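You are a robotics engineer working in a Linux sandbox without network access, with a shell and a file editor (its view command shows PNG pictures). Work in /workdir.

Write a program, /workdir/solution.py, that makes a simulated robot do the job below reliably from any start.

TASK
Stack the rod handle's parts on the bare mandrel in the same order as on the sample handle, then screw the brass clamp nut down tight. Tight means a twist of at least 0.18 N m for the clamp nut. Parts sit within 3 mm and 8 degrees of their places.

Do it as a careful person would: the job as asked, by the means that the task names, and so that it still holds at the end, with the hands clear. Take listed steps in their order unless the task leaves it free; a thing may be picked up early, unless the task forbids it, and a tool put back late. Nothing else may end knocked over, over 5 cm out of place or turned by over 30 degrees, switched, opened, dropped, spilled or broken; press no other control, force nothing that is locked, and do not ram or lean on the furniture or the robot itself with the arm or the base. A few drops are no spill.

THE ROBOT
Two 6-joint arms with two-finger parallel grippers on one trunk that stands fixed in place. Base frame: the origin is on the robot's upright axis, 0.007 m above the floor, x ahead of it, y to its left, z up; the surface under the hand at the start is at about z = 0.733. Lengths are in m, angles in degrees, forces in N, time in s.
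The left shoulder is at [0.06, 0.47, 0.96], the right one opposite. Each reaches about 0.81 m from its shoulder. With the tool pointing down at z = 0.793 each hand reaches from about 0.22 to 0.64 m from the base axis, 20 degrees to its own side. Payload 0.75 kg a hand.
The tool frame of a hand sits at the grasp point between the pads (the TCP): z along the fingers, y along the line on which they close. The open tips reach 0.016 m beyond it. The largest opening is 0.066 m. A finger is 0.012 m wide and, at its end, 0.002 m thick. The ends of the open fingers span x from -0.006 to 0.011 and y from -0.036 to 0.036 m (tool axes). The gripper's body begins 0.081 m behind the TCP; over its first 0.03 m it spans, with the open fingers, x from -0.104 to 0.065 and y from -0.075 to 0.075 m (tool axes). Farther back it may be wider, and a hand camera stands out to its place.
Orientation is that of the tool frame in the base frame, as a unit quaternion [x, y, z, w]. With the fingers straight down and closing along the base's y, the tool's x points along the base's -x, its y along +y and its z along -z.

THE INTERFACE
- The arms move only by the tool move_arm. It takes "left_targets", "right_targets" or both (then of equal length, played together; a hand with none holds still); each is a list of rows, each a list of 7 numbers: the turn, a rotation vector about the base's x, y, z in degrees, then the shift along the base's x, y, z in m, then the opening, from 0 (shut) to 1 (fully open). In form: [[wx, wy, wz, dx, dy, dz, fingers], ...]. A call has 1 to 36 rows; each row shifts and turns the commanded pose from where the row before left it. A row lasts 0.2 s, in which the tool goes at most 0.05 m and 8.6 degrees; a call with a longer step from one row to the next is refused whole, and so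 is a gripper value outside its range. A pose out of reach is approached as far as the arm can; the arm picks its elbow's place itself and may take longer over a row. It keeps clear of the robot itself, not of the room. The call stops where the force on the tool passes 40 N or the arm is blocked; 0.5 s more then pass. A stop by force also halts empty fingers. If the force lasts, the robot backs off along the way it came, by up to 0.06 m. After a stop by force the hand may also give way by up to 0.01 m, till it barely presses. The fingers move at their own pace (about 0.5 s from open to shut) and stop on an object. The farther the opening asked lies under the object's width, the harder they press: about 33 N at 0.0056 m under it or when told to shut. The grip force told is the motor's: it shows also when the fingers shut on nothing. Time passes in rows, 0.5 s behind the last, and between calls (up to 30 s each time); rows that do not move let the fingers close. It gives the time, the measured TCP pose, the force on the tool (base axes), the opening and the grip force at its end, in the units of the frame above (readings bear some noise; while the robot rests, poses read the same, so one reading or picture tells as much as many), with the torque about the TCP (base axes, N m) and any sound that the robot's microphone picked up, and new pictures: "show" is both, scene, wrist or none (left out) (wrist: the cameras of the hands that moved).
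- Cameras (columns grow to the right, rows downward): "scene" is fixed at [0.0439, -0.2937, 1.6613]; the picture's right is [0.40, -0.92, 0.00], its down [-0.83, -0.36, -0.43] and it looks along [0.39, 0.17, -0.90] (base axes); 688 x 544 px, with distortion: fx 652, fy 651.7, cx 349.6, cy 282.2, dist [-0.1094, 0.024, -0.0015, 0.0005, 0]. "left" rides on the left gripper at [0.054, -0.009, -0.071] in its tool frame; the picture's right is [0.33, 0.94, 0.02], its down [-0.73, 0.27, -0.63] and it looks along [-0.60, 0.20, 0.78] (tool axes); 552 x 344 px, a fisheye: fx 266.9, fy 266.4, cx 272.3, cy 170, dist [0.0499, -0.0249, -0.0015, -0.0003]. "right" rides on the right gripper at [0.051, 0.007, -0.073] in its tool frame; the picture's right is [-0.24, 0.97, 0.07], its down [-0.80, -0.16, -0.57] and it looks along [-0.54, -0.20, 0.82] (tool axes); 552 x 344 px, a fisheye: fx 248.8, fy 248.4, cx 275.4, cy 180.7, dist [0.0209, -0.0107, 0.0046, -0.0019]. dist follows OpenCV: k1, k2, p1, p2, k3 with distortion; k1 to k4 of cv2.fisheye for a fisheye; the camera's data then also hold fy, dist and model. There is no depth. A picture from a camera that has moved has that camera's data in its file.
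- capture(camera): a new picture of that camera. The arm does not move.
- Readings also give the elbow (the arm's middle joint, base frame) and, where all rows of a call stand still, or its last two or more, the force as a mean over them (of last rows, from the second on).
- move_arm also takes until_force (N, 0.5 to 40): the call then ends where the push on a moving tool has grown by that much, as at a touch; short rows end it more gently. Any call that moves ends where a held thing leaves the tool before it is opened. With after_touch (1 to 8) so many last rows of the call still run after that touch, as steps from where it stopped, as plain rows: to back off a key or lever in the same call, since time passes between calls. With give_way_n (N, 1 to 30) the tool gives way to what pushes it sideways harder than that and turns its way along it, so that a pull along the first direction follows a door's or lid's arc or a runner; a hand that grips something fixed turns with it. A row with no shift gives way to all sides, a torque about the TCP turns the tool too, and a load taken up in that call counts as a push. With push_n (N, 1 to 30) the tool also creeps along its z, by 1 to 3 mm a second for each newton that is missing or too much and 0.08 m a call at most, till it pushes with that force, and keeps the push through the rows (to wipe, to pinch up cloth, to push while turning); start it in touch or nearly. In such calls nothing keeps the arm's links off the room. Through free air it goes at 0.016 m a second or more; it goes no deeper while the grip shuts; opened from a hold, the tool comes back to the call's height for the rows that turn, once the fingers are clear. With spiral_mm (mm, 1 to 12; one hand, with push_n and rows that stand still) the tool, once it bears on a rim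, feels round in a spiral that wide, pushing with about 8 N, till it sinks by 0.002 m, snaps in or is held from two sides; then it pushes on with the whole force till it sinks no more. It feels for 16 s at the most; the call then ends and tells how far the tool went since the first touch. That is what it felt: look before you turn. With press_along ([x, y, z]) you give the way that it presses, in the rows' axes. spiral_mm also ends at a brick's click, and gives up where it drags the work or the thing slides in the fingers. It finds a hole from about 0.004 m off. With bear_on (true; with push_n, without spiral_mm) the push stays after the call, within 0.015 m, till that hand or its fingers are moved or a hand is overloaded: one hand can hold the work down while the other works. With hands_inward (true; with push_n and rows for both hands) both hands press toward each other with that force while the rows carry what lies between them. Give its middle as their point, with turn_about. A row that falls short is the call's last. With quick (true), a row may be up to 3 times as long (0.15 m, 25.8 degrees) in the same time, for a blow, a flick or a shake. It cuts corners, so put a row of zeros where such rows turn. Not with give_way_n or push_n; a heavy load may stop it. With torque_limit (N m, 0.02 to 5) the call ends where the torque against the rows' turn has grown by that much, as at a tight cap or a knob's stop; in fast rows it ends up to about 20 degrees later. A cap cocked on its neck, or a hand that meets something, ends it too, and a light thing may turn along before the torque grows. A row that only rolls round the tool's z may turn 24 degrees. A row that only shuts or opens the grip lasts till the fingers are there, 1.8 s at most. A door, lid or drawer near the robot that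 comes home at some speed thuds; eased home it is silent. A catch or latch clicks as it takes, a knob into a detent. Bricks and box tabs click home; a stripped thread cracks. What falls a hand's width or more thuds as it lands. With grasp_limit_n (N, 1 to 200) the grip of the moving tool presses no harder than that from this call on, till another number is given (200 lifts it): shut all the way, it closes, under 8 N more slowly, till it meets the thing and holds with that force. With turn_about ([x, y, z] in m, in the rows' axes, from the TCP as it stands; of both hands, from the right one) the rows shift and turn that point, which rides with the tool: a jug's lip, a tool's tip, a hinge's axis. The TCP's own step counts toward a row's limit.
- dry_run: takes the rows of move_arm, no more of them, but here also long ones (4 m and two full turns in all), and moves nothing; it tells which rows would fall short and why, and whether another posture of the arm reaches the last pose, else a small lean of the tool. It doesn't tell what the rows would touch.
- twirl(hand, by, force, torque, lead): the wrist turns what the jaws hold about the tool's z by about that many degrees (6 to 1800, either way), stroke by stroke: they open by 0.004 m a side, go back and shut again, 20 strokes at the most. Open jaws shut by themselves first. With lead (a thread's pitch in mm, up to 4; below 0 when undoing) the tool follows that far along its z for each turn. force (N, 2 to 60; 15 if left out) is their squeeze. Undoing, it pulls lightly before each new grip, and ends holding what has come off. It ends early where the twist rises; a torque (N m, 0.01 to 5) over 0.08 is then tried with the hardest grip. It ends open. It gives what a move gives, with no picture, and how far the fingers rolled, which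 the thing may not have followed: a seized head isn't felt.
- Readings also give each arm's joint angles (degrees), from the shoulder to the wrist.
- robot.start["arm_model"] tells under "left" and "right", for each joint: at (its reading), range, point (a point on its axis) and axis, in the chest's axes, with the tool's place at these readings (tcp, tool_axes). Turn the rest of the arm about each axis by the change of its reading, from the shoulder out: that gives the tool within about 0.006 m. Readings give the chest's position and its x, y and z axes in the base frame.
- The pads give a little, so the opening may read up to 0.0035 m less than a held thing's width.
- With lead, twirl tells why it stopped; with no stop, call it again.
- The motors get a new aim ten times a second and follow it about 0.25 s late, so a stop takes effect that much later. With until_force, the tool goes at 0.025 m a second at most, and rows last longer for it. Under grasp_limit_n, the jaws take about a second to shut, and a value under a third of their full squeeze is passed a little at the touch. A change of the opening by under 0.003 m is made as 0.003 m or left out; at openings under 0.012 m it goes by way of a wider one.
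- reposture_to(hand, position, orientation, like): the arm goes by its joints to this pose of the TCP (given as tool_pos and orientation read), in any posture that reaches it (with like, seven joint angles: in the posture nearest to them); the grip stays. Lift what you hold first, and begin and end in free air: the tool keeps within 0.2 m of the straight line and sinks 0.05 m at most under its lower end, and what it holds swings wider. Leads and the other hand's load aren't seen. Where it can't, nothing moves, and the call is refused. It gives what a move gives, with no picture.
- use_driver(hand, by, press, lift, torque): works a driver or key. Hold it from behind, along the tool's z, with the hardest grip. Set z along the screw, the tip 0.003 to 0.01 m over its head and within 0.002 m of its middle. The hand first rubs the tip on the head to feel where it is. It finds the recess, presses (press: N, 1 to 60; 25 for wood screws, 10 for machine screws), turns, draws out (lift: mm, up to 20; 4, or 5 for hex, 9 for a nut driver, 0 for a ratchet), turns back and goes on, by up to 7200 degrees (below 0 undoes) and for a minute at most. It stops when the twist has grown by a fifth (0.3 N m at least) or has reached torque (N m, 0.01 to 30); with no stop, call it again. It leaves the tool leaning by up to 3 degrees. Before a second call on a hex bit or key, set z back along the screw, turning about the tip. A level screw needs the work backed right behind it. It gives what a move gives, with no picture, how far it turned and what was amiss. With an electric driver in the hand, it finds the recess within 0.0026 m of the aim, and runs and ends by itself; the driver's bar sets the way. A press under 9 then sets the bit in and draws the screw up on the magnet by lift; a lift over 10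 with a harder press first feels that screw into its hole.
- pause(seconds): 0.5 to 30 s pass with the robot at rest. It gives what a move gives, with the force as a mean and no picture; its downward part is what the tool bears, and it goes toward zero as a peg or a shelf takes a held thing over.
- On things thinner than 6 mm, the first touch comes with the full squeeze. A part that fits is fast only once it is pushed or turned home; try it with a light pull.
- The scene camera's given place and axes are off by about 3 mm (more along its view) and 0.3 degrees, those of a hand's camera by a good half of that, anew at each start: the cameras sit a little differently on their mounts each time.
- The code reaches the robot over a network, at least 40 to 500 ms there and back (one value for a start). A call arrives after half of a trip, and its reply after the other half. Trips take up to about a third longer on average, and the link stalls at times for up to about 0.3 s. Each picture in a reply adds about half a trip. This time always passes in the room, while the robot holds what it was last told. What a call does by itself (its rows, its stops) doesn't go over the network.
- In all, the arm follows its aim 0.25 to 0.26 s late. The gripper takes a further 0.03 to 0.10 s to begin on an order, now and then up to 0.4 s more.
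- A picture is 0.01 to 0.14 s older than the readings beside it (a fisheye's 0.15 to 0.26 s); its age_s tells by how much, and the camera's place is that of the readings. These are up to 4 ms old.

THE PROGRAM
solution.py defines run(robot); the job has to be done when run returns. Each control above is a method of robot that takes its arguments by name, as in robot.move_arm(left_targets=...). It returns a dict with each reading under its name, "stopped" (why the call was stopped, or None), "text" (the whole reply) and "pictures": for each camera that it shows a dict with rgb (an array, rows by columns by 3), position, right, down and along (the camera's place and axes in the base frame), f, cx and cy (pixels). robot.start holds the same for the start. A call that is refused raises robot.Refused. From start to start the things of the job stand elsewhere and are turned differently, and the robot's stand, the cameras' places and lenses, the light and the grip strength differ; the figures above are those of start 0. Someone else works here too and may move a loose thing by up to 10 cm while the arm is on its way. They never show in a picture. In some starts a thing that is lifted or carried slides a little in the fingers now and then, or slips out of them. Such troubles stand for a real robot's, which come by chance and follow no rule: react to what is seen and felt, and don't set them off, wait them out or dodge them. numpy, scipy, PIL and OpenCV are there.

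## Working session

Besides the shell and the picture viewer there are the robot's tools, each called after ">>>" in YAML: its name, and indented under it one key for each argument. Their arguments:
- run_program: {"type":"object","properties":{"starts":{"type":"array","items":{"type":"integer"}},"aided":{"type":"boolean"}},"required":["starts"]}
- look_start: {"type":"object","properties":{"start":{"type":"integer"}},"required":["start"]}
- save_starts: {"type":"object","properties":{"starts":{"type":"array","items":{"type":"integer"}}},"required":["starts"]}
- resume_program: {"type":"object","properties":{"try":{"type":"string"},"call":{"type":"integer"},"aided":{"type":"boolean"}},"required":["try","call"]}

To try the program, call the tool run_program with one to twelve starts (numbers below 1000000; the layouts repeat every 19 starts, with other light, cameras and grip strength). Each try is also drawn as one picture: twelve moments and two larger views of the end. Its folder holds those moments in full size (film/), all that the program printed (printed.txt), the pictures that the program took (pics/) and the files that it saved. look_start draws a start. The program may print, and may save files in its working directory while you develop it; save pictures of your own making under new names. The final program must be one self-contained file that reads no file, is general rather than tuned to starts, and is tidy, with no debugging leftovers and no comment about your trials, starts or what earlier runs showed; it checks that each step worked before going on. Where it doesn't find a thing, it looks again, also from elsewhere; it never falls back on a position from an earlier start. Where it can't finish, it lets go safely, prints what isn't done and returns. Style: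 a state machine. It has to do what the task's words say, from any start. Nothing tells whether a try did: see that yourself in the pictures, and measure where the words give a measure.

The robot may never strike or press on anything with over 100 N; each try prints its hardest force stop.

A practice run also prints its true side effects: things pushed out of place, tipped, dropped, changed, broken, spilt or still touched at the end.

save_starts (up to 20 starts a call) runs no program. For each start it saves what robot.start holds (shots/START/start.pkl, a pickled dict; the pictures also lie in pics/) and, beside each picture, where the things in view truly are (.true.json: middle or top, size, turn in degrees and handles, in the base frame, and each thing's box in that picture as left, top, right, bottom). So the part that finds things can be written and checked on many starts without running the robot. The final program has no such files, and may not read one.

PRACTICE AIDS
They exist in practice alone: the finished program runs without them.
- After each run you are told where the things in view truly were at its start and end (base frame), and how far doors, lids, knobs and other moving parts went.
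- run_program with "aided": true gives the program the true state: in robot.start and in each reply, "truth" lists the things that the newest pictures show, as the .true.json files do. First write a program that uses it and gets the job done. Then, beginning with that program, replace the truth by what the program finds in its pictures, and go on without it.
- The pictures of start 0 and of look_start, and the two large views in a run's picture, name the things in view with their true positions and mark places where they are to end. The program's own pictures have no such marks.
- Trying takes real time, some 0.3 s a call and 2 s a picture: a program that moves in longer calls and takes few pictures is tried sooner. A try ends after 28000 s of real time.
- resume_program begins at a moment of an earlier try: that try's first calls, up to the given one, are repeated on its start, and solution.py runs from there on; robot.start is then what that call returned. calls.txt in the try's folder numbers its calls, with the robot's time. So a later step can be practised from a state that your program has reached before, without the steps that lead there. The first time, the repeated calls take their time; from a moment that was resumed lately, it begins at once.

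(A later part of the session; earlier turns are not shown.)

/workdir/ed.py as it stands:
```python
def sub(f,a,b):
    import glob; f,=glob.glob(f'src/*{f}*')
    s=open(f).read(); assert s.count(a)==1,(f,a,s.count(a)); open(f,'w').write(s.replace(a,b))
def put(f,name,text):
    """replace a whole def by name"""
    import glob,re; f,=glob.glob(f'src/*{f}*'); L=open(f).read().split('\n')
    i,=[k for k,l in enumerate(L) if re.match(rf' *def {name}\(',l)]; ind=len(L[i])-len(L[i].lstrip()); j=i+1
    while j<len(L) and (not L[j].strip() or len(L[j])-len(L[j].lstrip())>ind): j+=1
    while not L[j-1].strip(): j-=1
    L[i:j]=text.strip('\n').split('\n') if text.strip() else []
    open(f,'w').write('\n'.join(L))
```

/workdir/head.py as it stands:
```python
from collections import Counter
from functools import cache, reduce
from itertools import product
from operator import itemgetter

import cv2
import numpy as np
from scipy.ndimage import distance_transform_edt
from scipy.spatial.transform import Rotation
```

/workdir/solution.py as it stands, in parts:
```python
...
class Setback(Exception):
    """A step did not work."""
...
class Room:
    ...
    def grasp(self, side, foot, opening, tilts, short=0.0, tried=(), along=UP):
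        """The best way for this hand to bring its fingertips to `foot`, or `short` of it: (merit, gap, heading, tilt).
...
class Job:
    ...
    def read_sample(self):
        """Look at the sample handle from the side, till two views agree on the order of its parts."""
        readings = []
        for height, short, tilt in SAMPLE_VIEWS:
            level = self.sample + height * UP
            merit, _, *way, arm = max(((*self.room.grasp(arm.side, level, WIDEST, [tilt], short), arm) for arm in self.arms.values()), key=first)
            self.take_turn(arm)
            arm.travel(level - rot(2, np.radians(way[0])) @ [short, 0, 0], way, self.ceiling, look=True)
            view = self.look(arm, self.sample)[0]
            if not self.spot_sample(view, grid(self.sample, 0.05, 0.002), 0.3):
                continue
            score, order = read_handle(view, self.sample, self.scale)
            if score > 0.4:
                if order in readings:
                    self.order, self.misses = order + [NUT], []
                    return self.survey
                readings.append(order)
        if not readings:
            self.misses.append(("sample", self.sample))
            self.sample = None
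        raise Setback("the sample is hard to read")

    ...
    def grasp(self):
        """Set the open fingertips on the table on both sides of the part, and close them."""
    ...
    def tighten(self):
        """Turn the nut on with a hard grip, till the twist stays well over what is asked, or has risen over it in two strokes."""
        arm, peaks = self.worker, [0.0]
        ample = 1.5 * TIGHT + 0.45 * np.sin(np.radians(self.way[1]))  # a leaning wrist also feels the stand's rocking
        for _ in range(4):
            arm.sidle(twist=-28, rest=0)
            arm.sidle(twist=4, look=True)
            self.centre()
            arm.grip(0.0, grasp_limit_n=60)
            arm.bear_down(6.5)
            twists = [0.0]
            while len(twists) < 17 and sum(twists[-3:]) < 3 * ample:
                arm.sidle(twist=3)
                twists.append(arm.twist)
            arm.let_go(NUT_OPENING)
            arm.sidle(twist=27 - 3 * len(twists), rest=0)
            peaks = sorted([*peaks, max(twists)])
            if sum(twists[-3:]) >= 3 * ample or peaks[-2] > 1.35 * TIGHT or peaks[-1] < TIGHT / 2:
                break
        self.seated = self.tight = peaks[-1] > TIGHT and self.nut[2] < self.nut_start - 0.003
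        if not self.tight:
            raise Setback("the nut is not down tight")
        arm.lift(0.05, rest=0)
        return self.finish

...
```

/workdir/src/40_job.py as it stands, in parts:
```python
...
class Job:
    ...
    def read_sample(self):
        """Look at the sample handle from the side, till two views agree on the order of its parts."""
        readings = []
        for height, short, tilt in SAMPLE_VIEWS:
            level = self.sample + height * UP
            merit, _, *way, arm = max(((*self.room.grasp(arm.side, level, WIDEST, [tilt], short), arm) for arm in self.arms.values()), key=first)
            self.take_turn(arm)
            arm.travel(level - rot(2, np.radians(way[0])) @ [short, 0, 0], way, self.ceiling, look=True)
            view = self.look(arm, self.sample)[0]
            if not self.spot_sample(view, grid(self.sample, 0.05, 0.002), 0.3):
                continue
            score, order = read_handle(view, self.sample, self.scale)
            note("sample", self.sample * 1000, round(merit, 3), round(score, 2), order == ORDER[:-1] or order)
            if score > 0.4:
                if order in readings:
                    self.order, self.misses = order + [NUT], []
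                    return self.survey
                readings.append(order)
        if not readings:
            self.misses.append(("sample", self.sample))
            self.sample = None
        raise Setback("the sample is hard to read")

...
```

```bash
cd /workdir && cat src/22_sample.py src/25_fit.py src/30_room.py
```

```text
# ---------------------------------------------------------------- the sample handle


def read_handle(view, foot, scale):
    """Lay the parts end to end, in any order, between the wooden block at `foot` and the bare end of the rod blank.

    Returns how well the best stack explains the picture, and its parts from the bottom up.
    """
    steps = sum(OUTLINES[kind][-1][0] for kind in STOCK) // 2  # of 2 mm
    aside = np.cross(UP, unit(at_height(foot - view.pos, 0.0)))
    shift, lean = grid(np.zeros(3), (0.0105, 0.028), 0.0035).reshape(-1, 3, 1)[:, :2].swapaxes(0, 1)
    rises = np.arange(-6, steps + 36)[:, None, None] * 0.002 * (scale * UP + 4 * lean * aside)[:, None, None]
    skin, beyond = (view.project(view.around(foot + shift * aside, shape)[:, None] + rises)
                    for shape in (circle(3, -1.1, 1.1) * 0.0125, circle(2) * 0.019))
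    tones = view.pick(view.tones, skin)
    blends_in = np.exp(-np.square((tones[:, :, 1:2] - view.pick(view.tones, beyond)) / (0.3, 0.08, 0.08)).sum(-1)).min(-1)
    tones = tones - view.grey - np.float32([[[[[shade, 0, 0]]]] for shade in SHADES])
    misfit = {colour: np.log1p(np.square((tones - mean) / (spread + SHADE_SPREAD)).sum(-1) / 4) for colour, (mean, spread) in COLOURS.items()}
    glare = view.pick(view.rgb, skin)[..., 0] > 0.9 * np.percentile(view.rgb[..., 0], 99)
    misfit["dull cork"][:, glare], misfit["silver"][:, glare] = 0.25, 0.8

    @cache
    def summed(kind, colour):
        values = misfit[colour].min(-1) if kind == "blank" else misfit[colour].mean(-1) + 0.6 * blends_in * (kind in STOCK)
        return np.cumsum(np.concatenate(values) - 0.6, 1, np.float32)

    @cache
    def alone(kind, length):
        """The cost of one part of this length, for each line and from each level up."""
        points, count = OUTLINES[kind], rises.shape[1] - length
        marks = [round(length * z / points[-1][0]) for z, _, _ in points]
        bands = [summed(kind, colour)[:, b:b + count] - summed(kind, colour)[:, a:a + count] for (_, _, colour), a, b in zip(points, marks, marks[1:])]
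        return sum(bands) + 15 * (2 * length / points[-1][0] - 1) ** 2

    def options(parts):
        """The ways to begin a stack of `parts`: its cost, its lowest part, that one's length, the rest."""
        for kind in {"sample"} & set(parts) or set(parts) - {"blank"} or parts:
            rest = parts[:parts.index(kind)] + parts[parts.index(kind) + 1:]
            unlikely = 2 * (kind == "winding check" and len(rest) > 1)  # its narrow end is made to meet the blank
            for length in {round(OUTLINES[kind][-1][0] * k / 2) for k in (0.85, 0.93, 1, 1.07, 1.15)}:
                cost = alone(kind, length) + least(rest)[:, length:] + unlikely
                yield np.pad(cost, ((0, 0), (0, length)), constant_values=np.inf), kind, length, rest

    @cache
    def least(parts):
        return reduce(np.minimum, map(first, options(parts))) if parts else 0 * summed("sample", "wood")

    parts, order = ("sample", *STOCK, "blank"), []
    costs = least(parts)[:, :12]
    line, level = np.unravel_index(costs.argmin(), costs.shape)
    while parts:
        _, kind, length, parts = min(options(parts), key=lambda option: option[0][line, level])
        order.append(kind)
        level += length
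    least.cache_clear()
    return 0.4 - float(costs.min()) / steps, order[1:-1]


# ---------------------------------------------------------------- exact poses from edges


class Edges:
    """The colour edges of a view, and the poses of turned things that fit them."""

    def __init__(self, view, scale):
        self.view, self.scale = view, scale
        self.phase = 0.0  # of the flutes
        rgb = cv2.GaussianBlur(view.rgb, (0, 0), 0.7)
        grey = rgb.mean(-1, keepdims=True)
        level = cv2.GaussianBlur(grey, (0, 0), 6)[..., None] + 40
        channels = np.concatenate([grey, 1.5 * cv2.GaussianBlur(rgb[..., ::2] - grey, (0, 0), 0.7)], -1)
        self.slopes = [cv2.Sobel(channels, cv2.CV_32F, *order, scale=1 / 8) / level for order in ((1, 0), (0, 1))]

    def contour(self, kind, foot, axis):
        """Points and tangents of the edges that a thing shows to the camera, evenly spread over the picture."""
        z, r = outline(kind, self.scale)
        colours = [point[2] for point in OUTLINES[kind]]
        high = (self.view.pos - foot) @ axis
        x = unit(self.view.pos - foot - high * axis)
        far = (self.view.pos - foot) @ x
        limb = (r[:-1] + np.diff(r) / np.diff(z) * (high - z[:-1])) / far  # cosine at which each band turns away
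        limbs, ring = np.r_[2 * np.sign(high - z[0]), limb, 2 * np.sign(z[-1] - high)], circle(96)
        arcs = [(ring, BORE * self.scale, z[-1] * (high > 0))] * (kind in LOOSE and not 0 < high < z[-1])
        if kind == NUT and high < 0:
            arcs += [(ring[ring[:, 0] > 0], NUT_HUB * self.scale, height) for height in (0.001, z[0])]
        for i in reversed(range(int(z[0] < 0), len(z))):
            below, above = ring[:, 0] > limbs[i], ring[:, 0] > limbs[i + 1]
            crease = colours[i] != colours[i - 1] or (i == len(z) - 1 and z[i] - z[i - 1] > 0.003)
            crease = crease or (i == 0 and high < 0 and z[1] - z[0] > 0.003)
            arcs.append((ring[(below != above) | (above & crease)], r[i], z[i]))
        points = [arc * radius + height * UP for arc, radius, height in arcs]
        tangents = [np.cross(UP, arc) for arc, _, _ in arcs]
        for i in np.flatnonzero(abs(limb) < 1):
            at = np.arange(0.0005, z[i + 1] - z[i], 0.001)[:, None] / (z[i + 1] - z[i])
            for sign in (-1, 1):
                out = np.array([limb[i], sign * np.sqrt(1 - limb[i] ** 2), 0])
                a, b = out * r[i] + z[i] * UP, out * r[i + 1] + z[i + 1] * UP
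                points.append(a + at * (b - a))
                tangents.append(0 * at + unit(b - a))
        points, tangents = np.concatenate(points), np.concatenate(tangents)
        sight = np.array([far, 0, high]) - points
        crossing = points[:, None] + sight[:, None] * ((z - points[:, 2:]) / sight[:, 2:])[..., None]
        seen = ~(((z - points[:, 2:]) * np.sign(sight[:, 2:]) > 0.001) & (apart(crossing, np.zeros(2)) < r - 0.0001)).any(1)
        if kind in FLUTED:
            rim = (points[:, 2] >= z[-2]) & (apart(points, np.zeros(2)) > 2 * BORE)
            seen &= ~rim | (tangents[:, 2] == 0)
            out = at_height(points, 0.0) * rim[:, None] * FLUTE_DEPTH
            wave = FLUTES * np.arctan2(points[:, 1:2], points[:, :1]) + self.phase
            points, tangents = points + out * np.cos(wave), tangents - out * np.sin(wave) * FLUTES / r[-1]
        frame = np.array([x, np.cross(axis, x), axis])
        points, tangents = foot + points[seen] @ frame, tangents[seen] @ frame
        pixels = self.view.project(points)
        inside = ((pixels > 1) & (pixels < np.array(self.view.rgb.shape[1::-1]) - 2)).all(1, keepdims=True)
        even = np.unique(pixels // 2 * inside, axis=0, return_index=True)[1]
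        return points[even], tangents[even]

    def across(self, points, tangents):
        """Pixels of edge points and the unit normals of the edges there."""
        pixels = self.view.project(points)
        along = unit(self.view.project(points + 1e-4 * tangents) - pixels)
        return pixels, along[..., ::-1] * [1, -1]

    def strength(self, pixels, normals):
        """How clear an edge with these normals is at these pixels, from 0 to 1."""
        dx, dy = (View.pick(slope, pixels) for slope in self.slopes)
        nx, ny = normals[..., :1], normals[..., 1:]
        slope = np.sqrt(np.maximum(((dx * nx + dy * ny) ** 2 - 2 * (dx * ny - dy * nx) ** 2).sum(-1), 0))
        return slope / (slope + 0.02)

    def nearest(self, pixels, normals, spread):
        """For each point the distance along its normal to the likeliest edge, and that edge's strength."""
        steps = np.arange(-2.5 * spread - 1, 2.5 * spread + 1.1, 0.5)
        profile = self.strength(pixels[:, None] + steps[:, None] * normals[:, None], normals[:, None])
        profile = cv2.GaussianBlur(profile / (1 - profile), (5, 1), 1.0)
        before, here, after = profile[:, :-2], profile[:, 1:-1], profile[:, 2:]
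        clear = here / (1 + here) * ((here >= before) & (here > after))
        best = np.arange(len(pixels)), (clear**2 * np.exp(-0.5 * (steps[1:-1] / spread) ** 2)).argmax(1)
        shift = 0.25 * (after - before)[best] / np.maximum(2 * here - before - after, 1e-6)[best]
        return steps[1:-1][best[1]] + np.clip(shift, -0.25, 0.25), clear[best]

    def score(self, kind, foot, axis, shifts):
        """For each shift of a thing: how much of its contour lies on edges while its top face stays plain."""
        points, tangents = self.contour(kind, foot, axis)
        normals = self.across(points, tangents)[1]
        z, r = outline(kind, self.scale)
        inner = BORE * self.scale * (kind in LOOSE)
        face = foot + z[-1] * axis + circle(8)[:, :2] @ sideways(axis) * (inner + r[-1]) * 0.48
        streaks = self.across(face, axis)[1]
        return np.concatenate([(self.strength(self.view.project(points + batch), normals) ** 2).mean(-1)
                               - 0.3 * (self.strength(self.view.project(face + batch), streaks) ** 2).mean(-1)
                               for batch in np.array_split(shifts[:, None], len(shifts) // 500 + 1)])

    def slide(self, kind, foot, axis, shifts):
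        """The best of these shifts of a thing: its score and its foot."""
        shifts = shifts.reshape(-1, 3)
        score = self.score(kind, foot, axis, shifts)
        return float(score.max()), foot + shifts[score.argmax()]

    def fit(self, kind, foot, axis, lean, rise=0.1, spreads=(3, 3, 2, 2, 1.4, 1, 1, 1)):
        """Refine a pose that is known to `lean` (radians) and `rise` (m): foot, axis, share of edges that agree."""
        first_foot, first_axis = foot, axis
        prior = np.diag(np.array([0.1, 0.1, rise, lean, lean]) ** -2.0)
        for spread in spreads:
            points, tangents = self.contour(kind, foot, axis)
            pixels, normals = self.across(points, tangents)
            gap, clear = self.nearest(pixels, normals, spread)
            sides = sideways(axis)
            moves = [*np.eye(3), *(np.cross(np.cross(axis, side), points - foot) for side in sides)]
            slopes = np.array([((self.view.project(points + 1e-5 * move) - pixels) * normals).sum(-1) for move in moves]).T / 1e-5
            pull, step = prior @ np.concatenate([first_foot - foot, sides @ (first_axis - axis)]), np.zeros(5)
            for width in (1.0, 0.6, 0.4):
                weight = clear**2 / (1 + ((gap - slopes @ step) / (width * spread)) ** 2)
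                step = np.linalg.solve(slopes.T * weight @ slopes + prior, slopes.T @ (weight * gap) + pull)
            foot, axis = foot + step[:3], unit(axis + step[3:] @ sides)
        return foot, axis, float(np.mean((abs(gap - slopes @ step) < 1) & (clear > 0.4)))

    def follow(self, kind, foot, axis, reach):
        """Find a thing again within `reach` of where it is expected."""
        tried = []
        for nearer in (0, 0.05, -0.05):
            start, slid = foot + nearer * (self.view.pos - foot), []
            for self.phase in np.arange(10 if kind in FLUTED else 1) * np.pi / 5:
                slid.append((*self.slide(kind, start, axis, grid(np.zeros(3), reach, 0.0005)), self.phase))
            _, start, self.phase = max(slid, key=first)
            tried.append(self.fit(kind, start, axis, lean=0.05))
            if tried[-1][2] > 0.65:
                break
        return max(tried, key=itemgetter(2))


# ---------------------------------------------------------------- free space

SHELF_FRONT, SHELF_TOP = 0.178, 0.836  # the robot's own shelf, which overhangs the table
BENCH, BENCH_REACH = np.array([0.39, 0.0, 0.0]), (0.3, 0.5)
CELL, LAYER = 0.004, 0.015


def hand_balls(opening):
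    """Spheres (x, y, z, radius) in the tool frame that cover the hand; the first six are its fingertips."""
    half = opening * 500
    finger = [(0, 1, 10, 6), (1, 3, -2, 8), (2, 7, -18, 12), (2, 14, -38, 18), (0, 20, -62, 24)]
    balls = [(x, side * (half + y), z, r) for x, y, z, r in finger for side in (-1, 1)]
    balls += [(x, y, -92, 20) for x in (-12, 12) for y in (-58, -30, 30, 58)]
    balls += [(0, 0, -105, 34), (0, 0, -140, 36), (0, 0, -190, 42), (52, 0, -84, 17), (-93, 0, -118, 33), (-50, 0, -125, 26)]
    return np.array(balls) / 1000 - [0, 0, FINGERTIP, 0]


def comfortable(side, pos, axes):
    q = np.degrees(inverse(side, pos, axes))
    near = np.linalg.norm(pos - HAND * axes[..., 2] - SHOULDER[side], axis=-1) < REACH - 0.014
    return near & (q[..., 1] < 66) & (abs(q[..., 3]) < 75) & (q[..., 4] > 20) & (q[..., 4] < 117) & (abs(q[..., 5]) < 160)


class Room:
    """What stands in the hand's way: known upright cylinders, and whatever else hides the table."""

    def __init__(self, view, table, posts):
        self.table = table
        self.posts = np.array(posts)  # x, y, radius, top
        self.cells = grid(BENCH + table * UP, BENCH_REACH, CELL)
        bare, bench = view.bare.copy(), np.zeros_like(view.bare)
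        cv2.fillConvexPoly(bench, cv2.convexHull(cv2.findNonZero(bare)), 1)
        to_thing, to_edge = (distance_transform_edt(view.pick(mask, view.project(self.cells)) > 0, CELL) for mask in (bare, bench))
        self.elbow_room = np.minimum(to_thing, 0.6 * to_edge)
        for x, y, radius, top in self.posts:
            view.cover(bare, np.array([x, y, table]), radius + 0.009, top - table)
        columns = self.cells[:, :, None] + np.arange(6)[:, None] * LAYER * UP
        solid = np.logical_and.accumulate(view.pick(bare, view.project(columns)) == 0, axis=2)
        solid[view.pick(bench, view.project(self.cells)) == 0] = False
        self.clutter = distance_transform_edt(~np.pad(solid, ((0, 0), (0, 0), (0, 6))), (CELL, CELL, LAYER))

    def safety(self, side, pos, axes, opening, target):
        """For tool poses: the gap to the known things other than `target`, and the gap to the clutter."""
        balls = hand_balls(opening)
        centres = pos[..., None, :] + balls[:, :3] @ np.swapaxes(axes, -1, -2)
        q = inverse(side, pos, axes)
        forearm = (rot(2, q[..., 0]) @ rot(1, q[..., 1] + q[..., 2] - np.pi / 2))[..., None, :, 0]
        wrist = (pos - HAND * axes[..., 2])[..., None, :]
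        centres = np.concatenate([centres, wrist - forearm * np.arange(0.04, 0.25, 0.04)[:, None]], -2)
        radii = np.concatenate([balls[:, 3], np.full(6, 0.036)])
        posts = self.posts[(apart(self.posts, target) > 0.018) | (self.posts[:, 3] > self.table + 0.1)]
        beside = np.concatenate([apart(centres[..., None, :], posts) - posts[:, 2], centres[..., :1] - SHELF_FRONT], -1)
        over = centres[..., 2:] - np.append(posts[:, 3], SHELF_TOP)
        gap = np.hypot(np.maximum(beside, 0), np.maximum(over, 0)) + np.minimum(np.maximum(beside, over), 0)
        gap = gap.min(-1) - radii
        gap[..., :6] *= 2  # the fingertips are guided more closely than the rest
        index = np.round((centres - self.cells[0, 0]) / (CELL, CELL, LAYER)).astype(int)
        index = np.clip(index, 0, np.array(self.clutter.shape) - 1)
        return gap.min(-1), (self.clutter[tuple(np.moveaxis(index, -1, 0))] - radii).min(-1)

    def grasp(self, side, foot, opening, tilts, short=0.0, tried=(), along=UP):
        """The best way for this hand to bring its fingertips to `foot`, or `short` of it: (merit, gap, heading, tilt).

        Unless `along` is upright, the hand has to head that way.
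        """
        ways = [(bearing(side, foot) + swing, tilt) for swing in range(-150, 151, 6) for tilt in tilts]
        axes = np.array([attitude(*way) for way in ways])
        ahead = rot(2, np.radians(ways)[:, 0])[..., 0]
        pos = foot - short * ahead
        gap, loose = self.safety(side, pos, axes, opening, foot)
        swing, tilt = (np.array(ways) - [bearing(side, foot), 0]).T
        merit = np.minimum(gap, 0.03) + np.minimum(gap, 0) + 0.5 * (np.clip(loose, -0.02, 0.03) - 0.03) - 2e-5 * abs(swing) - 1.5e-4 * abs(tilt - tilts[0])
        merit -= 0.004 * (tilt < 0)
        for place, way in tried:
            merit -= 0.012 * (apart(place, foot) < 0.02) * np.exp(-2 * ((axes - attitude(*way)) ** 2).sum((1, 2)))
        merit[~comfortable(side, pos, axes) | (ahead @ along < 0.997 * np.hypot(*along[:2]))] = -1
        best = merit.argmax()
        return merit[best], gap[best], *ways[best]

    def free_spot(self, giver, taker, opening, giver_tilt, taker_tilt, wanted):
        """A place that suits both hands, if possible with the `wanted` room round it, and the giving hand's way there."""
        spots, room = self.cells[::5, ::5].reshape(-1, 3), self.elbow_room[::5, ::5].ravel()
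        options = []
        for spot, free in zip(spots[room > 0.025], room[room > 0.025]):
            if max(apart(spot, SHOULDER[giver]), apart(spot, SHOULDER[taker])) < 0.7:
                merit, _, *way = self.grasp(giver, spot, opening, [giver_tilt])
                beyond = spot + 0.02 * unit(at_height(spot - SHOULDER[taker], 0.0))  # where the part may just as well come to stand
                merit = min(merit, *(self.grasp(taker, place, opening, [taker_tilt])[0] for place in (spot, beyond)), 0.02)
                options.append((merit + 0.5 * min(free, wanted) - 0.01 * apart(spot, SHOULDER[taker]) - 0.05 * max(abs(spot[1]) - 0.15, 0), spot, way))
        return max(options, key=first)[1:]
```

```bash
cd /workdir && cat > e67.py <<'EOF'
from ed import *
sub('job','''            merit, _, *way, arm = max(((*self.room.grasp(arm.side, level''','''            _, _, *way, arm = max(((*self.room.grasp(arm.side, level''')
sub('job','''self.sample * 1000, round(merit, 3), round(score, 2)''','''self.sample * 1000, round(score, 2)''')
sub('job','''            raise Setback("the nut is not down tight")
''','''            raise Setback("the nut is not down tight")
        print(f"The nut took a twist of {peaks[-1]:.2f} N m.")
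''')
EOF
python e67.py && python mkfinal.py && python -m py_compile solution.py && cp solution.py final_v1.py && rm -rf src_bak12 && cp -r src src_bak12
```

```text
1642 lines 88657 bytes; longest 155
```

>>> run_program:
  starts: [100,101,102,103,104,105,106,107,108,109]

```text
start 100: the program ran to its end; ended at 1440 s after 534 calls; force stops 0; side effects: none; picture: runs/045_start100/film.png
truly, at the start (base frame, m): mandrel stand middle [0.445, 0.085, 0.845], turned -88.0 degrees; butt ring middle [0.357, 0.129, 0.739], turned -90.0 degrees; trim ring middle [0.332, 0.245, 0.737], turned -132.0 degrees; long cork grip middle [0.494, -0.076, 0.755], turned -145.0 degrees; burl ring middle [0.316, 0.098, 0.738], turned 60.0 degrees; trim ring middle [0.502, -0.132, 0.737], turned -14.0 degrees; rod reel seat middle [0.334, -0.202, 0.761], turned -134.0 degrees; trim ring middle [0.328, 0.044, 0.737], turned -38.0 degrees; short cork grip middle [0.36, 0.005, 0.745], turned 12.0 degrees; burl ring middle [0.387, -0.081, 0.738], turned -167.0 degrees; winding check middle [0.332, -0.058, 0.737], turned 144.0 degrees; clamp nut middle [0.452, -0.06, 0.74], turned -98.0 degrees; sample rod handle middle [0.462, 0.199, 0.846], turned -98.0 degrees; lid middle [0.62, 0.094, 0.943], turned -26.0 degrees; water bottle middle [0.62, 0.094, 0.839], turned -26.0 degrees; spooler plug middle [0.618, 0.202, 0.795], turned -84.0 degrees
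truly, at the end (base frame, m): mandrel stand middle [0.445, 0.085, 0.845], turned -88.0 degrees; butt ring middle [0.445, 0.086, 0.76], turned -73.0 degrees; trim ring middle [0.445, 0.085, 0.77], turned -116.0 degrees; long cork grip middle [0.389, 0.103, 0.746], turned 166.0 degrees; burl ring middle [0.315, 0.097, 0.738], turned 59.0 degrees; trim ring middle [0.502, -0.132, 0.737], turned -14.0 degrees; rod reel seat middle [0.334, -0.202, 0.761], turned -134.0 degrees; trim ring middle [0.328, 0.044, 0.737], turned -38.0 degrees; short cork grip middle [0.36, 0.005, 0.745], turned 12.0 degrees; burl ring middle [0.387, -0.081, 0.738], turned -167.0 degrees; winding check middle [0.332, -0.058, 0.737], turned 144.0 degrees; clamp nut middle [0.452, -0.06, 0.74], turned -98.0 degrees
truly, parts that move: power switch turns from -12 (shut) to 12 (open) degrees: 12 at the start, 12 to 12 on the way, 12 at the end
Setback: the butt ring is not where it was
Setback: out of reach
Setback: the long cork cannot be reached safely
Setback: the long cork cannot be reached safely
Setback: the long cork is not where it was
Setback: the long cork is not in sight
Setback: the long cork is not in sight
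Setback: the long cork cannot be reached safely
Setback: the long cork is not in sight
Setback: the long cork is not in sight
Setback: the long cork is not in sight
Setback: the long cork is not in sight
Setback: the long cork is not in sight
Setback: the long cork is not in sight
Setback: the long cork is not in sight
Setback: the long cork is not where it was
Setback: the long cork is not where it was
Setback: the long cork is not in sight
Setback: the long cork is not in sight
Setback: the long cork is not in sight
Setback: the long cork is not where it was
Setback: the long cork is not where it was
Setback: the long cork is not in sight
Setback: the long cork is not in sight
Setback: the long cork is not in sight
Setback: the long cork is not in sight
Setback: the long cork is not where it was
Setback: the long cork is not where it was
Setback: the long cork is not in sight
Setback: the long cork is not in sight
Not done: still to be put on the mandrel: blue ring, red ring, burl ring, burl ring, long cork, short cork, reel seat, winding check, clamp nut
Not done: the nut is not tight.

start 101: the program ran to its end; ended at 1930 s after 1230 calls; force stops 0; side effects: none; picture: runs/045_start101/film.png
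truly, at the start (base frame, m): mandrel stand middle [0.497, 0.237, 0.86], turned -103.0 degrees; butt ring middle [0.539, -0.016, 0.748], turned 143.0 degrees; trim ring middle [0.295, 0.267, 0.745], turned 57.0 degrees; long cork grip middle [0.451, -0.119, 0.764], turned 69.0 degrees; burl ring middle [0.434, -0.03, 0.747], turned 48.0 degrees; trim ring middle [0.405, 0.132, 0.745], turned 48.0 degrees; rod reel seat middle [0.466, 0.059, 0.77], turned 98.0 degrees; trim ring middle [0.421, 0.045, 0.745], turned -150.0 degrees; short cork grip middle [0.351, 0.052, 0.753], turned -101.0 degrees; burl ring middle [0.361, 0.19, 0.747], turned -52.0 degrees; winding check middle [0.37, -0.118, 0.746], turned 112.0 degrees; clamp nut middle [0.352, -0.062, 0.748], turned -129.0 degrees; lid middle [0.552, 0.132, 0.951], turned -83.0 degrees; sample rod handle middle [0.379, 0.277, 0.861], turned -77.0 degrees; water bottle middle [0.552, 0.132, 0.847], turned -83.0 degrees; spooler plug middle [0.653, 0.27, 0.803], turned -84.0 degrees
truly, at the end (base frame, m): mandrel stand middle [0.5, 0.233, 0.86], turned -124.0 degrees; butt ring middle [0.5, 0.233, 0.769], turned -179.0 degrees; trim ring middle [0.5, 0.233, 0.913], turned 149.0 degrees; long cork grip middle [0.5, 0.233, 0.807], turned 59.0 degrees; burl ring middle [0.5, 0.233, 0.949], turned -145.0 degrees; trim ring middle [0.5, 0.233, 0.847], turned 72.0 degrees; rod reel seat middle [0.5, 0.233, 0.88], turned 148.0 degrees; trim ring middle [0.5, 0.233, 0.78], turned -43.0 degrees; short cork grip middle [0.5, 0.233, 0.93], turned -156.0 degrees; burl ring middle [0.5, 0.233, 0.837], turned 25.0 degrees; winding check middle [0.5, 0.233, 0.96], turned 29.0 degrees; clamp nut middle [0.5, 0.233, 0.972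], turned -128.0 degrees; sample rod handle middle [0.379, 0.277, 0.861], turned -77.0 degrees
truly, parts that move: power switch turns from -12 (shut) to 12 (open) degrees: 12 at the start, 12 to 12 on the way, 12 at the end; jog button slides from 0 (shut) to 4 (open) mm: -0 at the start, -0 to -0 on the way, -0 at the end
The nut took a twist of 0.25 N m.
Done: the handle is stacked and the nut is tight.

start 102: the program ran to its end; ended at 1669 s after 934 calls; force stops 0; side effects: none; picture: runs/045_start102/film.png
truly, at the start (base frame, m): mandrel stand middle [0.428, -0.012, 0.859], turned -84.0 degrees; butt ring middle [0.261, -0.008, 0.751], turned -162.0 degrees; trim ring middle [0.458, -0.115, 0.748], turned -72.0 degrees; long cork grip middle [0.438, -0.264, 0.767], turned -30.0 degrees; burl ring middle [0.356, 0.059, 0.75], turned -177.0 degrees; trim ring middle [0.409, -0.15, 0.748], turned -169.0 degrees; rod reel seat middle [0.319, -0.036, 0.773], turned 80.0 degrees; trim ring middle [0.438, -0.182, 0.748], turned -142.0 degrees; short cork grip middle [0.288, -0.178, 0.757], turned -169.0 degrees; burl ring middle [0.3, 0.063, 0.75], turned 5.0 degrees; winding check middle [0.297, -0.252, 0.749], turned 3.0 degrees; clamp nut middle [0.316, -0.107, 0.752], turned 165.0 degrees; sample rod handle middle [0.475, 0.088, 0.86], turned -82.0 degrees; lid middle [0.566, -0.051, 0.954], turned -99.0 degrees; spooler plug middle [0.58, 0.057, 0.806], turned -90.0 degrees; water bottle middle [0.566, -0.051, 0.851], turned -99.0 degrees
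truly, at the end (base frame, m): mandrel stand middle [0.426, -0.011, 0.859], turned -90.0 degrees; butt ring middle [0.426, -0.012, 0.772], turned 167.0 degrees; trim ring middle [0.426, -0.012, 0.911], turned 20.0 degrees; long cork grip middle [0.426, -0.011, 0.809], turned -74.0 degrees; burl ring middle [0.426, -0.011, 0.837], turned -169.0 degrees; trim ring middle [0.426, -0.011, 0.847], turned 137.0 degrees; rod reel seat middle [0.426, -0.012, 0.879], turned 33.0 degrees; trim ring middle [0.426, -0.011, 0.782], turned -15.0 degrees; short cork grip middle [0.426, -0.012, 0.927], turned 134.0 degrees; burl ring middle [0.426, -0.012, 0.945], turned -38.0 degrees; winding check middle [0.426, -0.012, 0.955], turned -53.0 degrees; clamp nut middle [0.426, -0.011, 0.967], turned 62.0 degrees; motor shaft middle [0.563, -0.667, 0.828], turned to -0.0 degrees (shut 0.0, open 360.0); power switch middle [0.601, -0.522, 0.847], turned to 12.0 degrees (shut -12.0, open 12.0); take-up spool middle [0.547, -0.711, 0.828], turned -20.0 degrees; jog button middle [0.601, -0.521, 0.82], slid to -0.0 (shut 0.0, open 0.004)
truly, parts that move: motor shaft turns from 0 (shut) to 360 (open) degrees: -0 at the start, -0 to -0 on the way, -0 at the end; power switch turns from -12 (shut) to 12 (open) degrees: 12 at the start, 12 to 12 on the way, 12 at the end; jog button slides from 0 (shut) to 4 (open) mm: -0 at the start, -0 to -0 on the way, -0 at the end
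Setback: stopped in row 8 (right hand): the arm was blocked; the commanded pose is now the measured one
The nut took a twist of 0.34 N m.
Done: the handle is stacked and the nut is tight.

start 103: the program ran to its end; ended at 1496 s after 925 calls; force stops 0; side effects: none; picture: runs/045_start103/film.png
truly, at the start (base frame, m): mandrel stand middle [0.395, 0.076, 0.85], turned 86.0 degrees; butt ring middle [0.476, -0.077, 0.744], turned 31.0 degrees; trim ring middle [0.314, 0.173, 0.741], turned -132.0 degrees; long cork grip middle [0.324, -0.087, 0.76], turned 26.0 degrees; burl ring middle [0.394, -0.083, 0.743], turned 105.0 degrees; trim ring middle [0.455, -0.21, 0.741], turned 130.0 degrees; rod reel seat middle [0.455, 0.022, 0.766], turned 110.0 degrees; trim ring middle [0.412, -0.107, 0.741], turned 105.0 degrees; short cork grip middle [0.289, 0.217, 0.75], turned -99.0 degrees; burl ring middle [0.295, -0.055, 0.743], turned -173.0 degrees; winding check middle [0.279, 0.123, 0.742], turned -84.0 degrees; clamp nut middle [0.285, 0.02, 0.745], turned 179.0 degrees; lid middle [0.51, 0.066, 0.948], turned -77.0 degrees; sample rod handle middle [0.449, 0.203, 0.852], turned -104.0 degrees; water bottle middle [0.51, 0.066, 0.844], turned -77.0 degrees; spooler plug middle [0.582, 0.156, 0.8], turned -89.0 degrees
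truly, at the end (base frame, m): mandrel stand middle [0.385, 0.082, 0.85], turned 59.0 degrees; butt ring middle [0.385, 0.082, 0.765], turned 93.0 degrees; trim ring middle [0.385, 0.082, 0.775], turned 57.0 degrees; long cork grip middle [0.386, 0.082, 0.801], turned 29.0 degrees; burl ring middle [0.386, 0.082, 0.934], turned -52.0 degrees; trim ring middle [0.386, 0.082, 0.838], turned 122.0 degrees; rod reel seat middle [0.386, 0.082, 0.87], turned 169.0 degrees; trim ring middle [0.386, 0.082, 0.901], turned 79.0 degrees; short cork grip middle [0.386, 0.082, 0.917], turned -67.0 degrees; burl ring middle [0.386, 0.082, 0.829], turned -87.0 degrees; winding check middle [0.386, 0.082, 0.945], turned 160.0 degrees; clamp nut middle [0.385, 0.082, 0.956], turned -123.0 degrees; take-up spool middle [0.568, -0.613, 0.822], turned -19.0 degrees; motor shaft middle [0.583, -0.569, 0.822], turned to -0.0 degrees (shut 0.0, open 360.0)
truly, parts that move: motor shaft turns from 0 (shut) to 360 (open) degrees: -0 at the start, -0 to -0 on the way, -0 at the end
Setback: the burl ring is not where it was
The nut took a twist of 0.29 N m.
Done: the handle is stacked and the nut is tight.

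start 104: the program ran to its end; ended at 1613 s after 854 calls; force stops 0; side effects: none; picture: runs/045_start104/film.png
truly, at the start (base frame, m): mandrel stand middle [0.335, 0.164, 0.865], turned 124.0 degrees; butt ring middle [0.494, 0.084, 0.753], turned -103.0 degrees; trim ring middle [0.37, -0.043, 0.75], turned 23.0 degrees; long cork grip middle [0.487, 0.04, 0.769], turned 65.0 degrees; burl ring middle [0.452, 0.127, 0.752], turned -7.0 degrees; trim ring middle [0.477, -0.022, 0.75], turned -3.0 degrees; rod reel seat middle [0.396, -0.132, 0.775], turned -150.0 degrees; trim ring middle [0.325, 0.009, 0.75], turned 67.0 degrees; short cork grip middle [0.519, 0.159, 0.758], turned -17.0 degrees; burl ring middle [0.531, -0.089, 0.752], turned -4.0 degrees; winding check middle [0.359, -0.162, 0.751], turned 16.0 degrees; clamp nut middle [0.434, -0.078, 0.753], turned 162.0 degrees; lid middle [0.575, 0.104, 0.956], turned -124.0 degrees; sample rod handle middle [0.481, 0.246, 0.867], turned -82.0 degrees; water bottle middle [0.575, 0.104, 0.852], turned -124.0 degrees; spooler plug middle [0.648, 0.192, 0.807], turned -89.0 degrees
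truly, at the end (base frame, m): mandrel stand middle [0.346, 0.164, 0.865], turned 105.0 degrees; butt ring middle [0.346, 0.164, 0.774], turned 3.0 degrees; trim ring middle [0.346, 0.164, 0.92], turned -101.0 degrees; long cork grip middle [0.346, 0.164, 0.813], turned 105.0 degrees; burl ring middle [0.346, 0.164, 0.843], turned 69.0 degrees; trim ring middle [0.346, 0.164, 0.852], turned 75.0 degrees; rod reel seat middle [0.346, 0.164, 0.886], turned -36.0 degrees; trim ring middle [0.346, 0.164, 0.785], turned 104.0 degrees; short cork grip middle [0.346, 0.164, 0.936], turned -51.0 degrees; burl ring middle [0.346, 0.164, 0.955], turned 99.0 degrees; winding check middle [0.346, 0.164, 0.966], turned -113.0 degrees; clamp nut middle [0.346, 0.164, 0.978], turned -156.0 degrees
truly, parts that move: power switch turns from -12 (shut) to 12 (open) degrees: 12 at the start, 12 to 12 on the way, 12 at the end; jog button slides from 0 (shut) to 4 (open) mm: -0 at the start, -0 to -0 on the way, -0 at the end
Setback: the butt ring is not where it was
The nut took a twist of 0.34 N m.
Done: the handle is stacked and the nut is tight.

start 105: the program ran to its end; ended at 1498 s after 935 calls; force stops 0; side effects: none; picture: runs/045_start105/film.png
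truly, at the start (base frame, m): mandrel stand middle [0.268, -0.17, 0.86], turned 179.0 degrees; butt ring middle [0.245, 0.068, 0.748], turned 139.0 degrees; trim ring middle [0.2, 0.023, 0.745], turned 144.0 degrees; long cork grip middle [0.377, -0.158, 0.765], turned 80.0 degrees; burl ring middle [0.31, 0.124, 0.747], turned -41.0 degrees; trim ring middle [0.363, -0.052, 0.745], turned 5.0 degrees; rod reel seat middle [0.365, 0.036, 0.771], turned 70.0 degrees; trim ring middle [0.275, 0.034, 0.745], turned -176.0 degrees; short cork grip middle [0.239, 0.217, 0.754], turned 41.0 degrees; burl ring middle [0.266, -0.014, 0.747], turned 94.0 degrees; winding check middle [0.363, 0.089, 0.746], turned -47.0 degrees; clamp nut middle [0.214, -0.037, 0.749], turned -28.0 degrees; lid middle [0.511, 0.075, 0.951], turned -109.0 degrees; water bottle middle [0.511, 0.075, 0.848], turned -109.0 degrees; sample rod handle middle [0.454, 0.23, 0.861], turned -79.0 degrees; spooler plug middle [0.546, 0.171, 0.803], turned -94.0 degrees
truly, at the end (base frame, m): mandrel stand middle [0.266, -0.166, 0.86], turned 172.0 degrees; butt ring middle [0.266, -0.166, 0.77], turned 28.0 degrees; trim ring middle [0.266, -0.166, 0.913], turned -164.0 degrees; long cork grip middle [0.266, -0.166, 0.808], turned 82.0 degrees; burl ring middle [0.266, -0.166, 0.949], turned -5.0 degrees; trim ring middle [0.266, -0.166, 0.847], turned -67.0 degrees; rod reel seat middle [0.266, -0.166, 0.88], turned 70.0 degrees; trim ring middle [0.266, -0.166, 0.781], turned -142.0 degrees; short cork grip middle [0.266, -0.166, 0.93], turned 76.0 degrees; burl ring middle [0.266, -0.166, 0.837], turned -100.0 degrees; winding check middle [0.266, -0.166, 0.959], turned -103.0 degrees;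 clamp nut middle [0.266, -0.166, 0.972], turned -153.0 degrees; take-up spool middle [0.46, -0.592, 0.825], turned -24.0 degrees; motor shaft middle [0.479, -0.55, 0.825], turned to -0.0 degrees (shut 0.0, open 360.0); line guide middle [0.551, -0.565, 0.843], slid to 0.0 (shut -0.05, open 0.036); power switch middle [0.527, -0.408, 0.844], turned to 12.0 degrees (shut -12.0, open 12.0)
truly, parts that move: power switch turns from -12 (shut) to 12 (open) degrees: 12 at the start, 12 to 12 on the way, 12 at the end; jog button slides from 0 (shut) to 4 (open) mm: -0 at the start, -0 to -0 on the way, -0 at the end; speed dial turns from 0 (shut) to 240 (open) degrees: 0 at the start, 0 to 0 on the way, 0 at the end; drag knob turns from 0 (shut) to 240 (open) degrees: 120 at the start, 120 to 120 on the way, 120 at the end; motor shaft turns from 0 (shut) to 360 (open) degrees: -0 at the start, -0 to -0 on the way, -0 at the end; line guide slides from -50 (shut) to 36 (open) mm: 0 at the start, 0 to 0 on the way, 0 at the end
The nut took a twist of 0.32 N m.
Done: the handle is stacked and the nut is tight.

start 106: the program ran to its end; ended at 1557 s after 945 calls; force stops 0; side effects: none; picture: runs/045_start106/film.png
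truly, at the start (base frame, m): mandrel stand middle [0.446, 0.065, 0.864], turned -96.0 degrees; butt ring middle [0.39, 0.204, 0.752], turned 166.0 degrees; trim ring middle [0.44, -0.179, 0.749], turned 172.0 degrees; long cork grip middle [0.356, 0.045, 0.768], turned -6.0 degrees; burl ring middle [0.339, -0.021, 0.751], turned -75.0 degrees; trim ring middle [0.363, -0.192, 0.749], turned 168.0 degrees; rod reel seat middle [0.386, -0.08, 0.774], turned 43.0 degrees; trim ring middle [0.304, -0.073, 0.749], turned -147.0 degrees; short cork grip middle [0.347, 0.093, 0.758], turned -15.0 degrees; burl ring middle [0.292, -0.039, 0.751], turned -72.0 degrees; winding check middle [0.333, -0.154, 0.75], turned 69.0 degrees; clamp nut middle [0.481, -0.063, 0.752], turned 89.0 degrees; lid middle [0.545, 0.03, 0.955], turned -116.0 degrees; sample rod handle middle [0.507, 0.171, 0.865], turned -79.0 degrees; water bottle middle [0.545, 0.03, 0.851], turned -116.0 degrees; spooler plug middle [0.633, 0.135, 0.807], turned -94.0 degrees
truly, at the end (base frame, m): mandrel stand middle [0.442, 0.062, 0.864], turned -104.0 degrees; butt ring middle [0.442, 0.062, 0.773], turned 66.0 degrees; trim ring middle [0.443, 0.062, 0.917], turned 127.0 degrees; long cork grip middle [0.442, 0.063, 0.811], turned -64.0 degrees; burl ring middle [0.442, 0.063, 0.841], turned -25.0 degrees; trim ring middle [0.442, 0.062, 0.851], turned -87.0 degrees; rod reel seat middle [0.443, 0.062, 0.884], turned 102.0 degrees; trim ring middle [0.443, 0.062, 0.784], turned -147.0 degrees; short cork grip middle [0.442, 0.062, 0.934], turned -2.0 degrees; burl ring middle [0.443, 0.062, 0.952], turned -57.0 degrees; winding check middle [0.443, 0.062, 0.963], turned 3.0 degrees; clamp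 nut middle [0.442, 0.062, 0.975], turned 73.0 degrees; take-up spool middle [0.543, -0.628, 0.829], turned -25.0 degrees; motor shaft middle [0.562, -0.586, 0.829], turned to -0.0 degrees (shut 0.0, open 360.0)
truly, parts that move: motor shaft turns from 0 (shut) to 360 (open) degrees: -0 at the start, -0 to -0 on the way, -0 at the end
Setback: the butt ring is not where it was
Setback: the long cork is not where it was
The nut took a twist of 0.35 N m.
Done: the handle is stacked and the nut is tight.

start 107: the program ran to its end; ended at 1432 s after 904 calls; force stops 0; side effects: none; picture: runs/045_start107/film.png
truly, at the start (base frame, m): mandrel stand middle [0.371, 0.053, 0.848], turned -99.0 degrees; butt ring middle [0.437, -0.16, 0.738], turned 91.0 degrees; trim ring middle [0.286, 0.102, 0.735], turned 51.0 degrees; long cork grip middle [0.359, -0.196, 0.755], turned 61.0 degrees; burl ring middle [0.367, -0.143, 0.737], turned -86.0 degrees; trim ring middle [0.341, 0.226, 0.735], turned -28.0 degrees; rod reel seat middle [0.416, -0.208, 0.76], turned -6.0 degrees; trim ring middle [0.458, -0.087, 0.735], turned -144.0 degrees; short cork grip middle [0.445, 0.194, 0.744], turned -88.0 degrees; burl ring middle [0.346, 0.159, 0.737], turned -75.0 degrees; winding check middle [0.312, -0.09, 0.736], turned 30.0 degrees; clamp nut middle [0.381, -0.089, 0.739], turned -28.0 degrees; sample rod handle middle [0.532, 0.16, 0.849], turned -123.0 degrees; lid middle [0.615, 0.04, 0.942], turned -72.0 degrees; soaking tub middle [0.594, -0.126, 0.771], turned -95.0 degrees; power switch middle [0.604, -0.457, 0.834], turned to 12.0 degrees (shut -12.0, open 12.0)
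truly, at the end (base frame, m): mandrel stand middle [0.372, 0.054, 0.848], turned -102.0 degrees; butt ring middle [0.372, 0.054, 0.759], turned -66.0 degrees; trim ring middle [0.372, 0.055, 0.77], turned 78.0 degrees; long cork grip middle [0.372, 0.054, 0.797], turned 112.0 degrees; burl ring middle [0.372, 0.054, 0.935], turned -12.0 degrees; trim ring middle [0.372, 0.054, 0.835], turned 32.0 degrees; rod reel seat middle [0.372, 0.054, 0.868], turned 69.0 degrees; trim ring middle [0.372, 0.054, 0.901], turned 160.0 degrees; short cork grip middle [0.372, 0.054, 0.917], turned 118.0 degrees; burl ring middle [0.372, 0.054, 0.826], turned 152.0 degrees; winding check middle [0.372, 0.054, 0.946], turned -152.0 degrees; clamp nut middle [0.372, 0.054, 0.958], turned 59.0 degrees; take-up spool middle [0.535, -0.641, 0.816], turned -25.0 degrees; motor shaft middle [0.554, -0.598, 0.816], turned to -0.0 degrees (shut 0.0, open 360.0); power switch middle [0.604, -0.457, 0.834], turned to 12.0 degrees (shut -12.0, open 12.0)
truly, parts that move: power switch turns from -12 (shut) to 12 (open) degrees: 12 at the start, 12 to 12 on the way, 12 at the end; jog button slides from 0 (shut) to 4 (open) mm: -0 at the start, -0 to -0 on the way, -0 at the end; motor shaft turns from 0 (shut) to 360 (open) degrees: -0 at the start, -0 to -0 on the way, -0 at the end
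The nut took a twist of 0.31 N m.
Done: the handle is stacked and the nut is tight.

start 108: the program ran to its end; ended at 1792 s after 1090 calls; force stops 0; side effects: none; picture: runs/045_start108/film.png
truly, at the start (base frame, m): mandrel stand middle [0.35, 0.106, 0.843], turned -54.0 degrees; butt ring middle [0.228, 0.08, 0.737], turned -133.0 degrees; trim ring middle [0.338, -0.199, 0.735], turned -74.0 degrees; long cork grip middle [0.284, -0.107, 0.753], turned -114.0 degrees; burl ring middle [0.312, -0.047, 0.736], turned 144.0 degrees; trim ring middle [0.221, 0.232, 0.735], turned 158.0 degrees; rod reel seat middle [0.264, -0.042, 0.759], turned 62.0 degrees; trim ring middle [0.408, -0.054, 0.735], turned -96.0 degrees; short cork grip middle [0.444, 0.216, 0.743], turned -16.0 degrees; burl ring middle [0.293, 0.267, 0.736], turned -173.0 degrees; winding check middle [0.222, -0.061, 0.735], turned -95.0 degrees; clamp nut middle [0.332, -0.136, 0.738], turned -39.0 degrees; lid middle [0.524, 0.121, 0.941], turned -28.0 degrees; sample rod handle middle [0.374, 0.231, 0.845], turned -100.0 degrees; water bottle middle [0.524, 0.121, 0.837], turned -28.0 degrees; spooler plug middle [0.548, 0.208, 0.793], turned -91.0 degrees
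truly, at the end (base frame, m): mandrel stand middle [0.35, 0.105, 0.843], turned -61.0 degrees; butt ring middle [0.351, 0.105, 0.758], turned -66.0 degrees; trim ring middle [0.35, 0.105, 0.768], turned -2.0 degrees; long cork grip middle [0.35, 0.105, 0.794], turned 52.0 degrees; burl ring middle [0.35, 0.105, 0.822], turned 71.0 degrees; trim ring middle [0.35, 0.105, 0.831], turned -160.0 degrees; rod reel seat middle [0.35, 0.105, 0.863], turned -28.0 degrees; trim ring middle [0.35, 0.105, 0.894], turned 24.0 degrees; short cork grip middle [0.35, 0.106, 0.91], turned -38.0 degrees; burl ring middle [0.35, 0.106, 0.927], turned -159.0 degrees; winding check middle [0.35, 0.106, 0.938], turned -93.0 degrees; clamp nut middle [0.35, 0.105, 0.949], turned -117.0 degrees; take-up spool middle [0.499, -0.559, 0.815], turned -21.0 degrees; motor shaft middle [0.516, -0.515, 0.815], turned to -0.0 degrees (shut 0.0, open 360.0); line guide middle [0.588, -0.528, 0.832], slid to 0.0 (shut -0.05, open 0.036); sample rod handle middle [0.374, 0.231, 0.845], turned -100.0 degrees
truly, parts that move: power switch turns from -12 (shut) to 12 (open) degrees: 12 at the start, 12 to 12 on the way, 12 at the end; jog button slides from 0 (shut) to 4 (open) mm: -0 at the start, -0 to -0 on the way, -0 at the end; speed dial turns from 0 (shut) to 240 (open) degrees: 0 at the start, 0 to 0 on the way, 0 at the end; drag knob turns from 0 (shut) to 240 (open) degrees: 120 at the start, 120 to 120 on the way, 120 at the end; motor shaft turns from 0 (shut) to 360 (open) degrees: -0 at the start, -0 to -0 on the way, -0 at the end; line guide slides from -50 (shut) to 36 (open) mm: 0 at the start, 0 to 0 on the way, 0 at the end
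Setback: the blue ring is not where it was
Setback: the winding check is not where it was
Setback: out of reach
Setback: out of reach
The nut took a twist of 0.29 N m.
Done: the handle is stacked and the nut is tight.

start 109: the program ran to its end; ended at 2042 s after 1143 calls; force stops 0; side effects: none; picture: runs/045_start109/film.png
truly, at the start (base frame, m): mandrel stand middle [0.372, 0.097, 0.856], turned -68.0 degrees; butt ring middle [0.49, 0.123, 0.748], turned -50.0 degrees; trim ring middle [0.328, 0.195, 0.745], turned 110.0 degrees; long cork grip middle [0.336, -0.102, 0.764], turned -143.0 degrees; burl ring middle [0.383, -0.061, 0.747], turned -5.0 degrees; trim ring middle [0.39, -0.18, 0.745], turned 51.0 degrees; rod reel seat middle [0.257, -0.074, 0.77], turned -174.0 degrees; trim ring middle [0.341, -0.248, 0.745], turned -143.0 degrees; short cork grip middle [0.358, -0.011, 0.754], turned -43.0 degrees; burl ring middle [0.284, -0.021, 0.747], turned -102.0 degrees; winding check middle [0.292, 0.166, 0.746], turned -174.0 degrees; clamp nut middle [0.423, -0.01, 0.749], turned 143.0 degrees; lid middle [0.492, 0.039, 0.951], turned -75.0 degrees; sample rod handle middle [0.4, 0.201, 0.858], turned -88.0 degrees; water bottle middle [0.492, 0.039, 0.848], turned -75.0 degrees; spooler plug middle [0.552, 0.157, 0.803], turned -88.0 degrees
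truly, at the end (base frame, m): mandrel stand middle [0.358, 0.105, 0.856], turned -104.0 degrees; butt ring middle [0.358, 0.105, 0.769], turned -1.0 degrees; trim ring middle [0.357, 0.104, 0.908], turned -180.0 degrees; long cork grip middle [0.358, 0.104, 0.806], turned -161.0 degrees; burl ring middle [0.357, 0.104, 0.943], turned 15.0 degrees; trim ring middle [0.357, 0.105, 0.844], turned -65.0 degrees; rod reel seat middle [0.357, 0.104, 0.876], turned 59.0 degrees; trim ring middle [0.358, 0.104, 0.779], turned -91.0 degrees; short cork grip middle [0.357, 0.104, 0.925], turned 2.0 degrees; burl ring middle [0.358, 0.105, 0.834], turned -68.0 degrees; winding check middle [0.357, 0.104, 0.953], turned 175.0 degrees; clamp nut middle [0.358, 0.105, 0.965], turned 86.0 degrees; take-up spool middle [0.55, -0.611, 0.825], turned -18.0 degrees; motor shaft middle [0.564, -0.567, 0.825], turned to -0.0 degrees (shut 0.0, open 360.0)
truly, parts that move: power switch turns from -12 (shut) to 12 (open) degrees: 12 at the start, 12 to 12 on the way, 12 at the end; motor shaft turns from 0 (shut) to 360 (open) degrees: -0 at the start, -0 to -0 on the way, -0 at the end; jog button slides from 0 (shut) to 4 (open) mm: -0 at the start, -0 to -0 on the way, -0 at the end; run switch turns from -22 (shut) to 22 (open) degrees: -22 at the start, -22 to -22 on the way, -22 at the end
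Setback: the stand is not where it was
Setback: stopped in row 7 (left hand): the held thing left the tool; the commanded pose is now the measured one
Setback: the blue ring sits askew in the fingers
The nut took a twist of 0.36 N m.
Done: the handle is stacked and the nut is tight.
```

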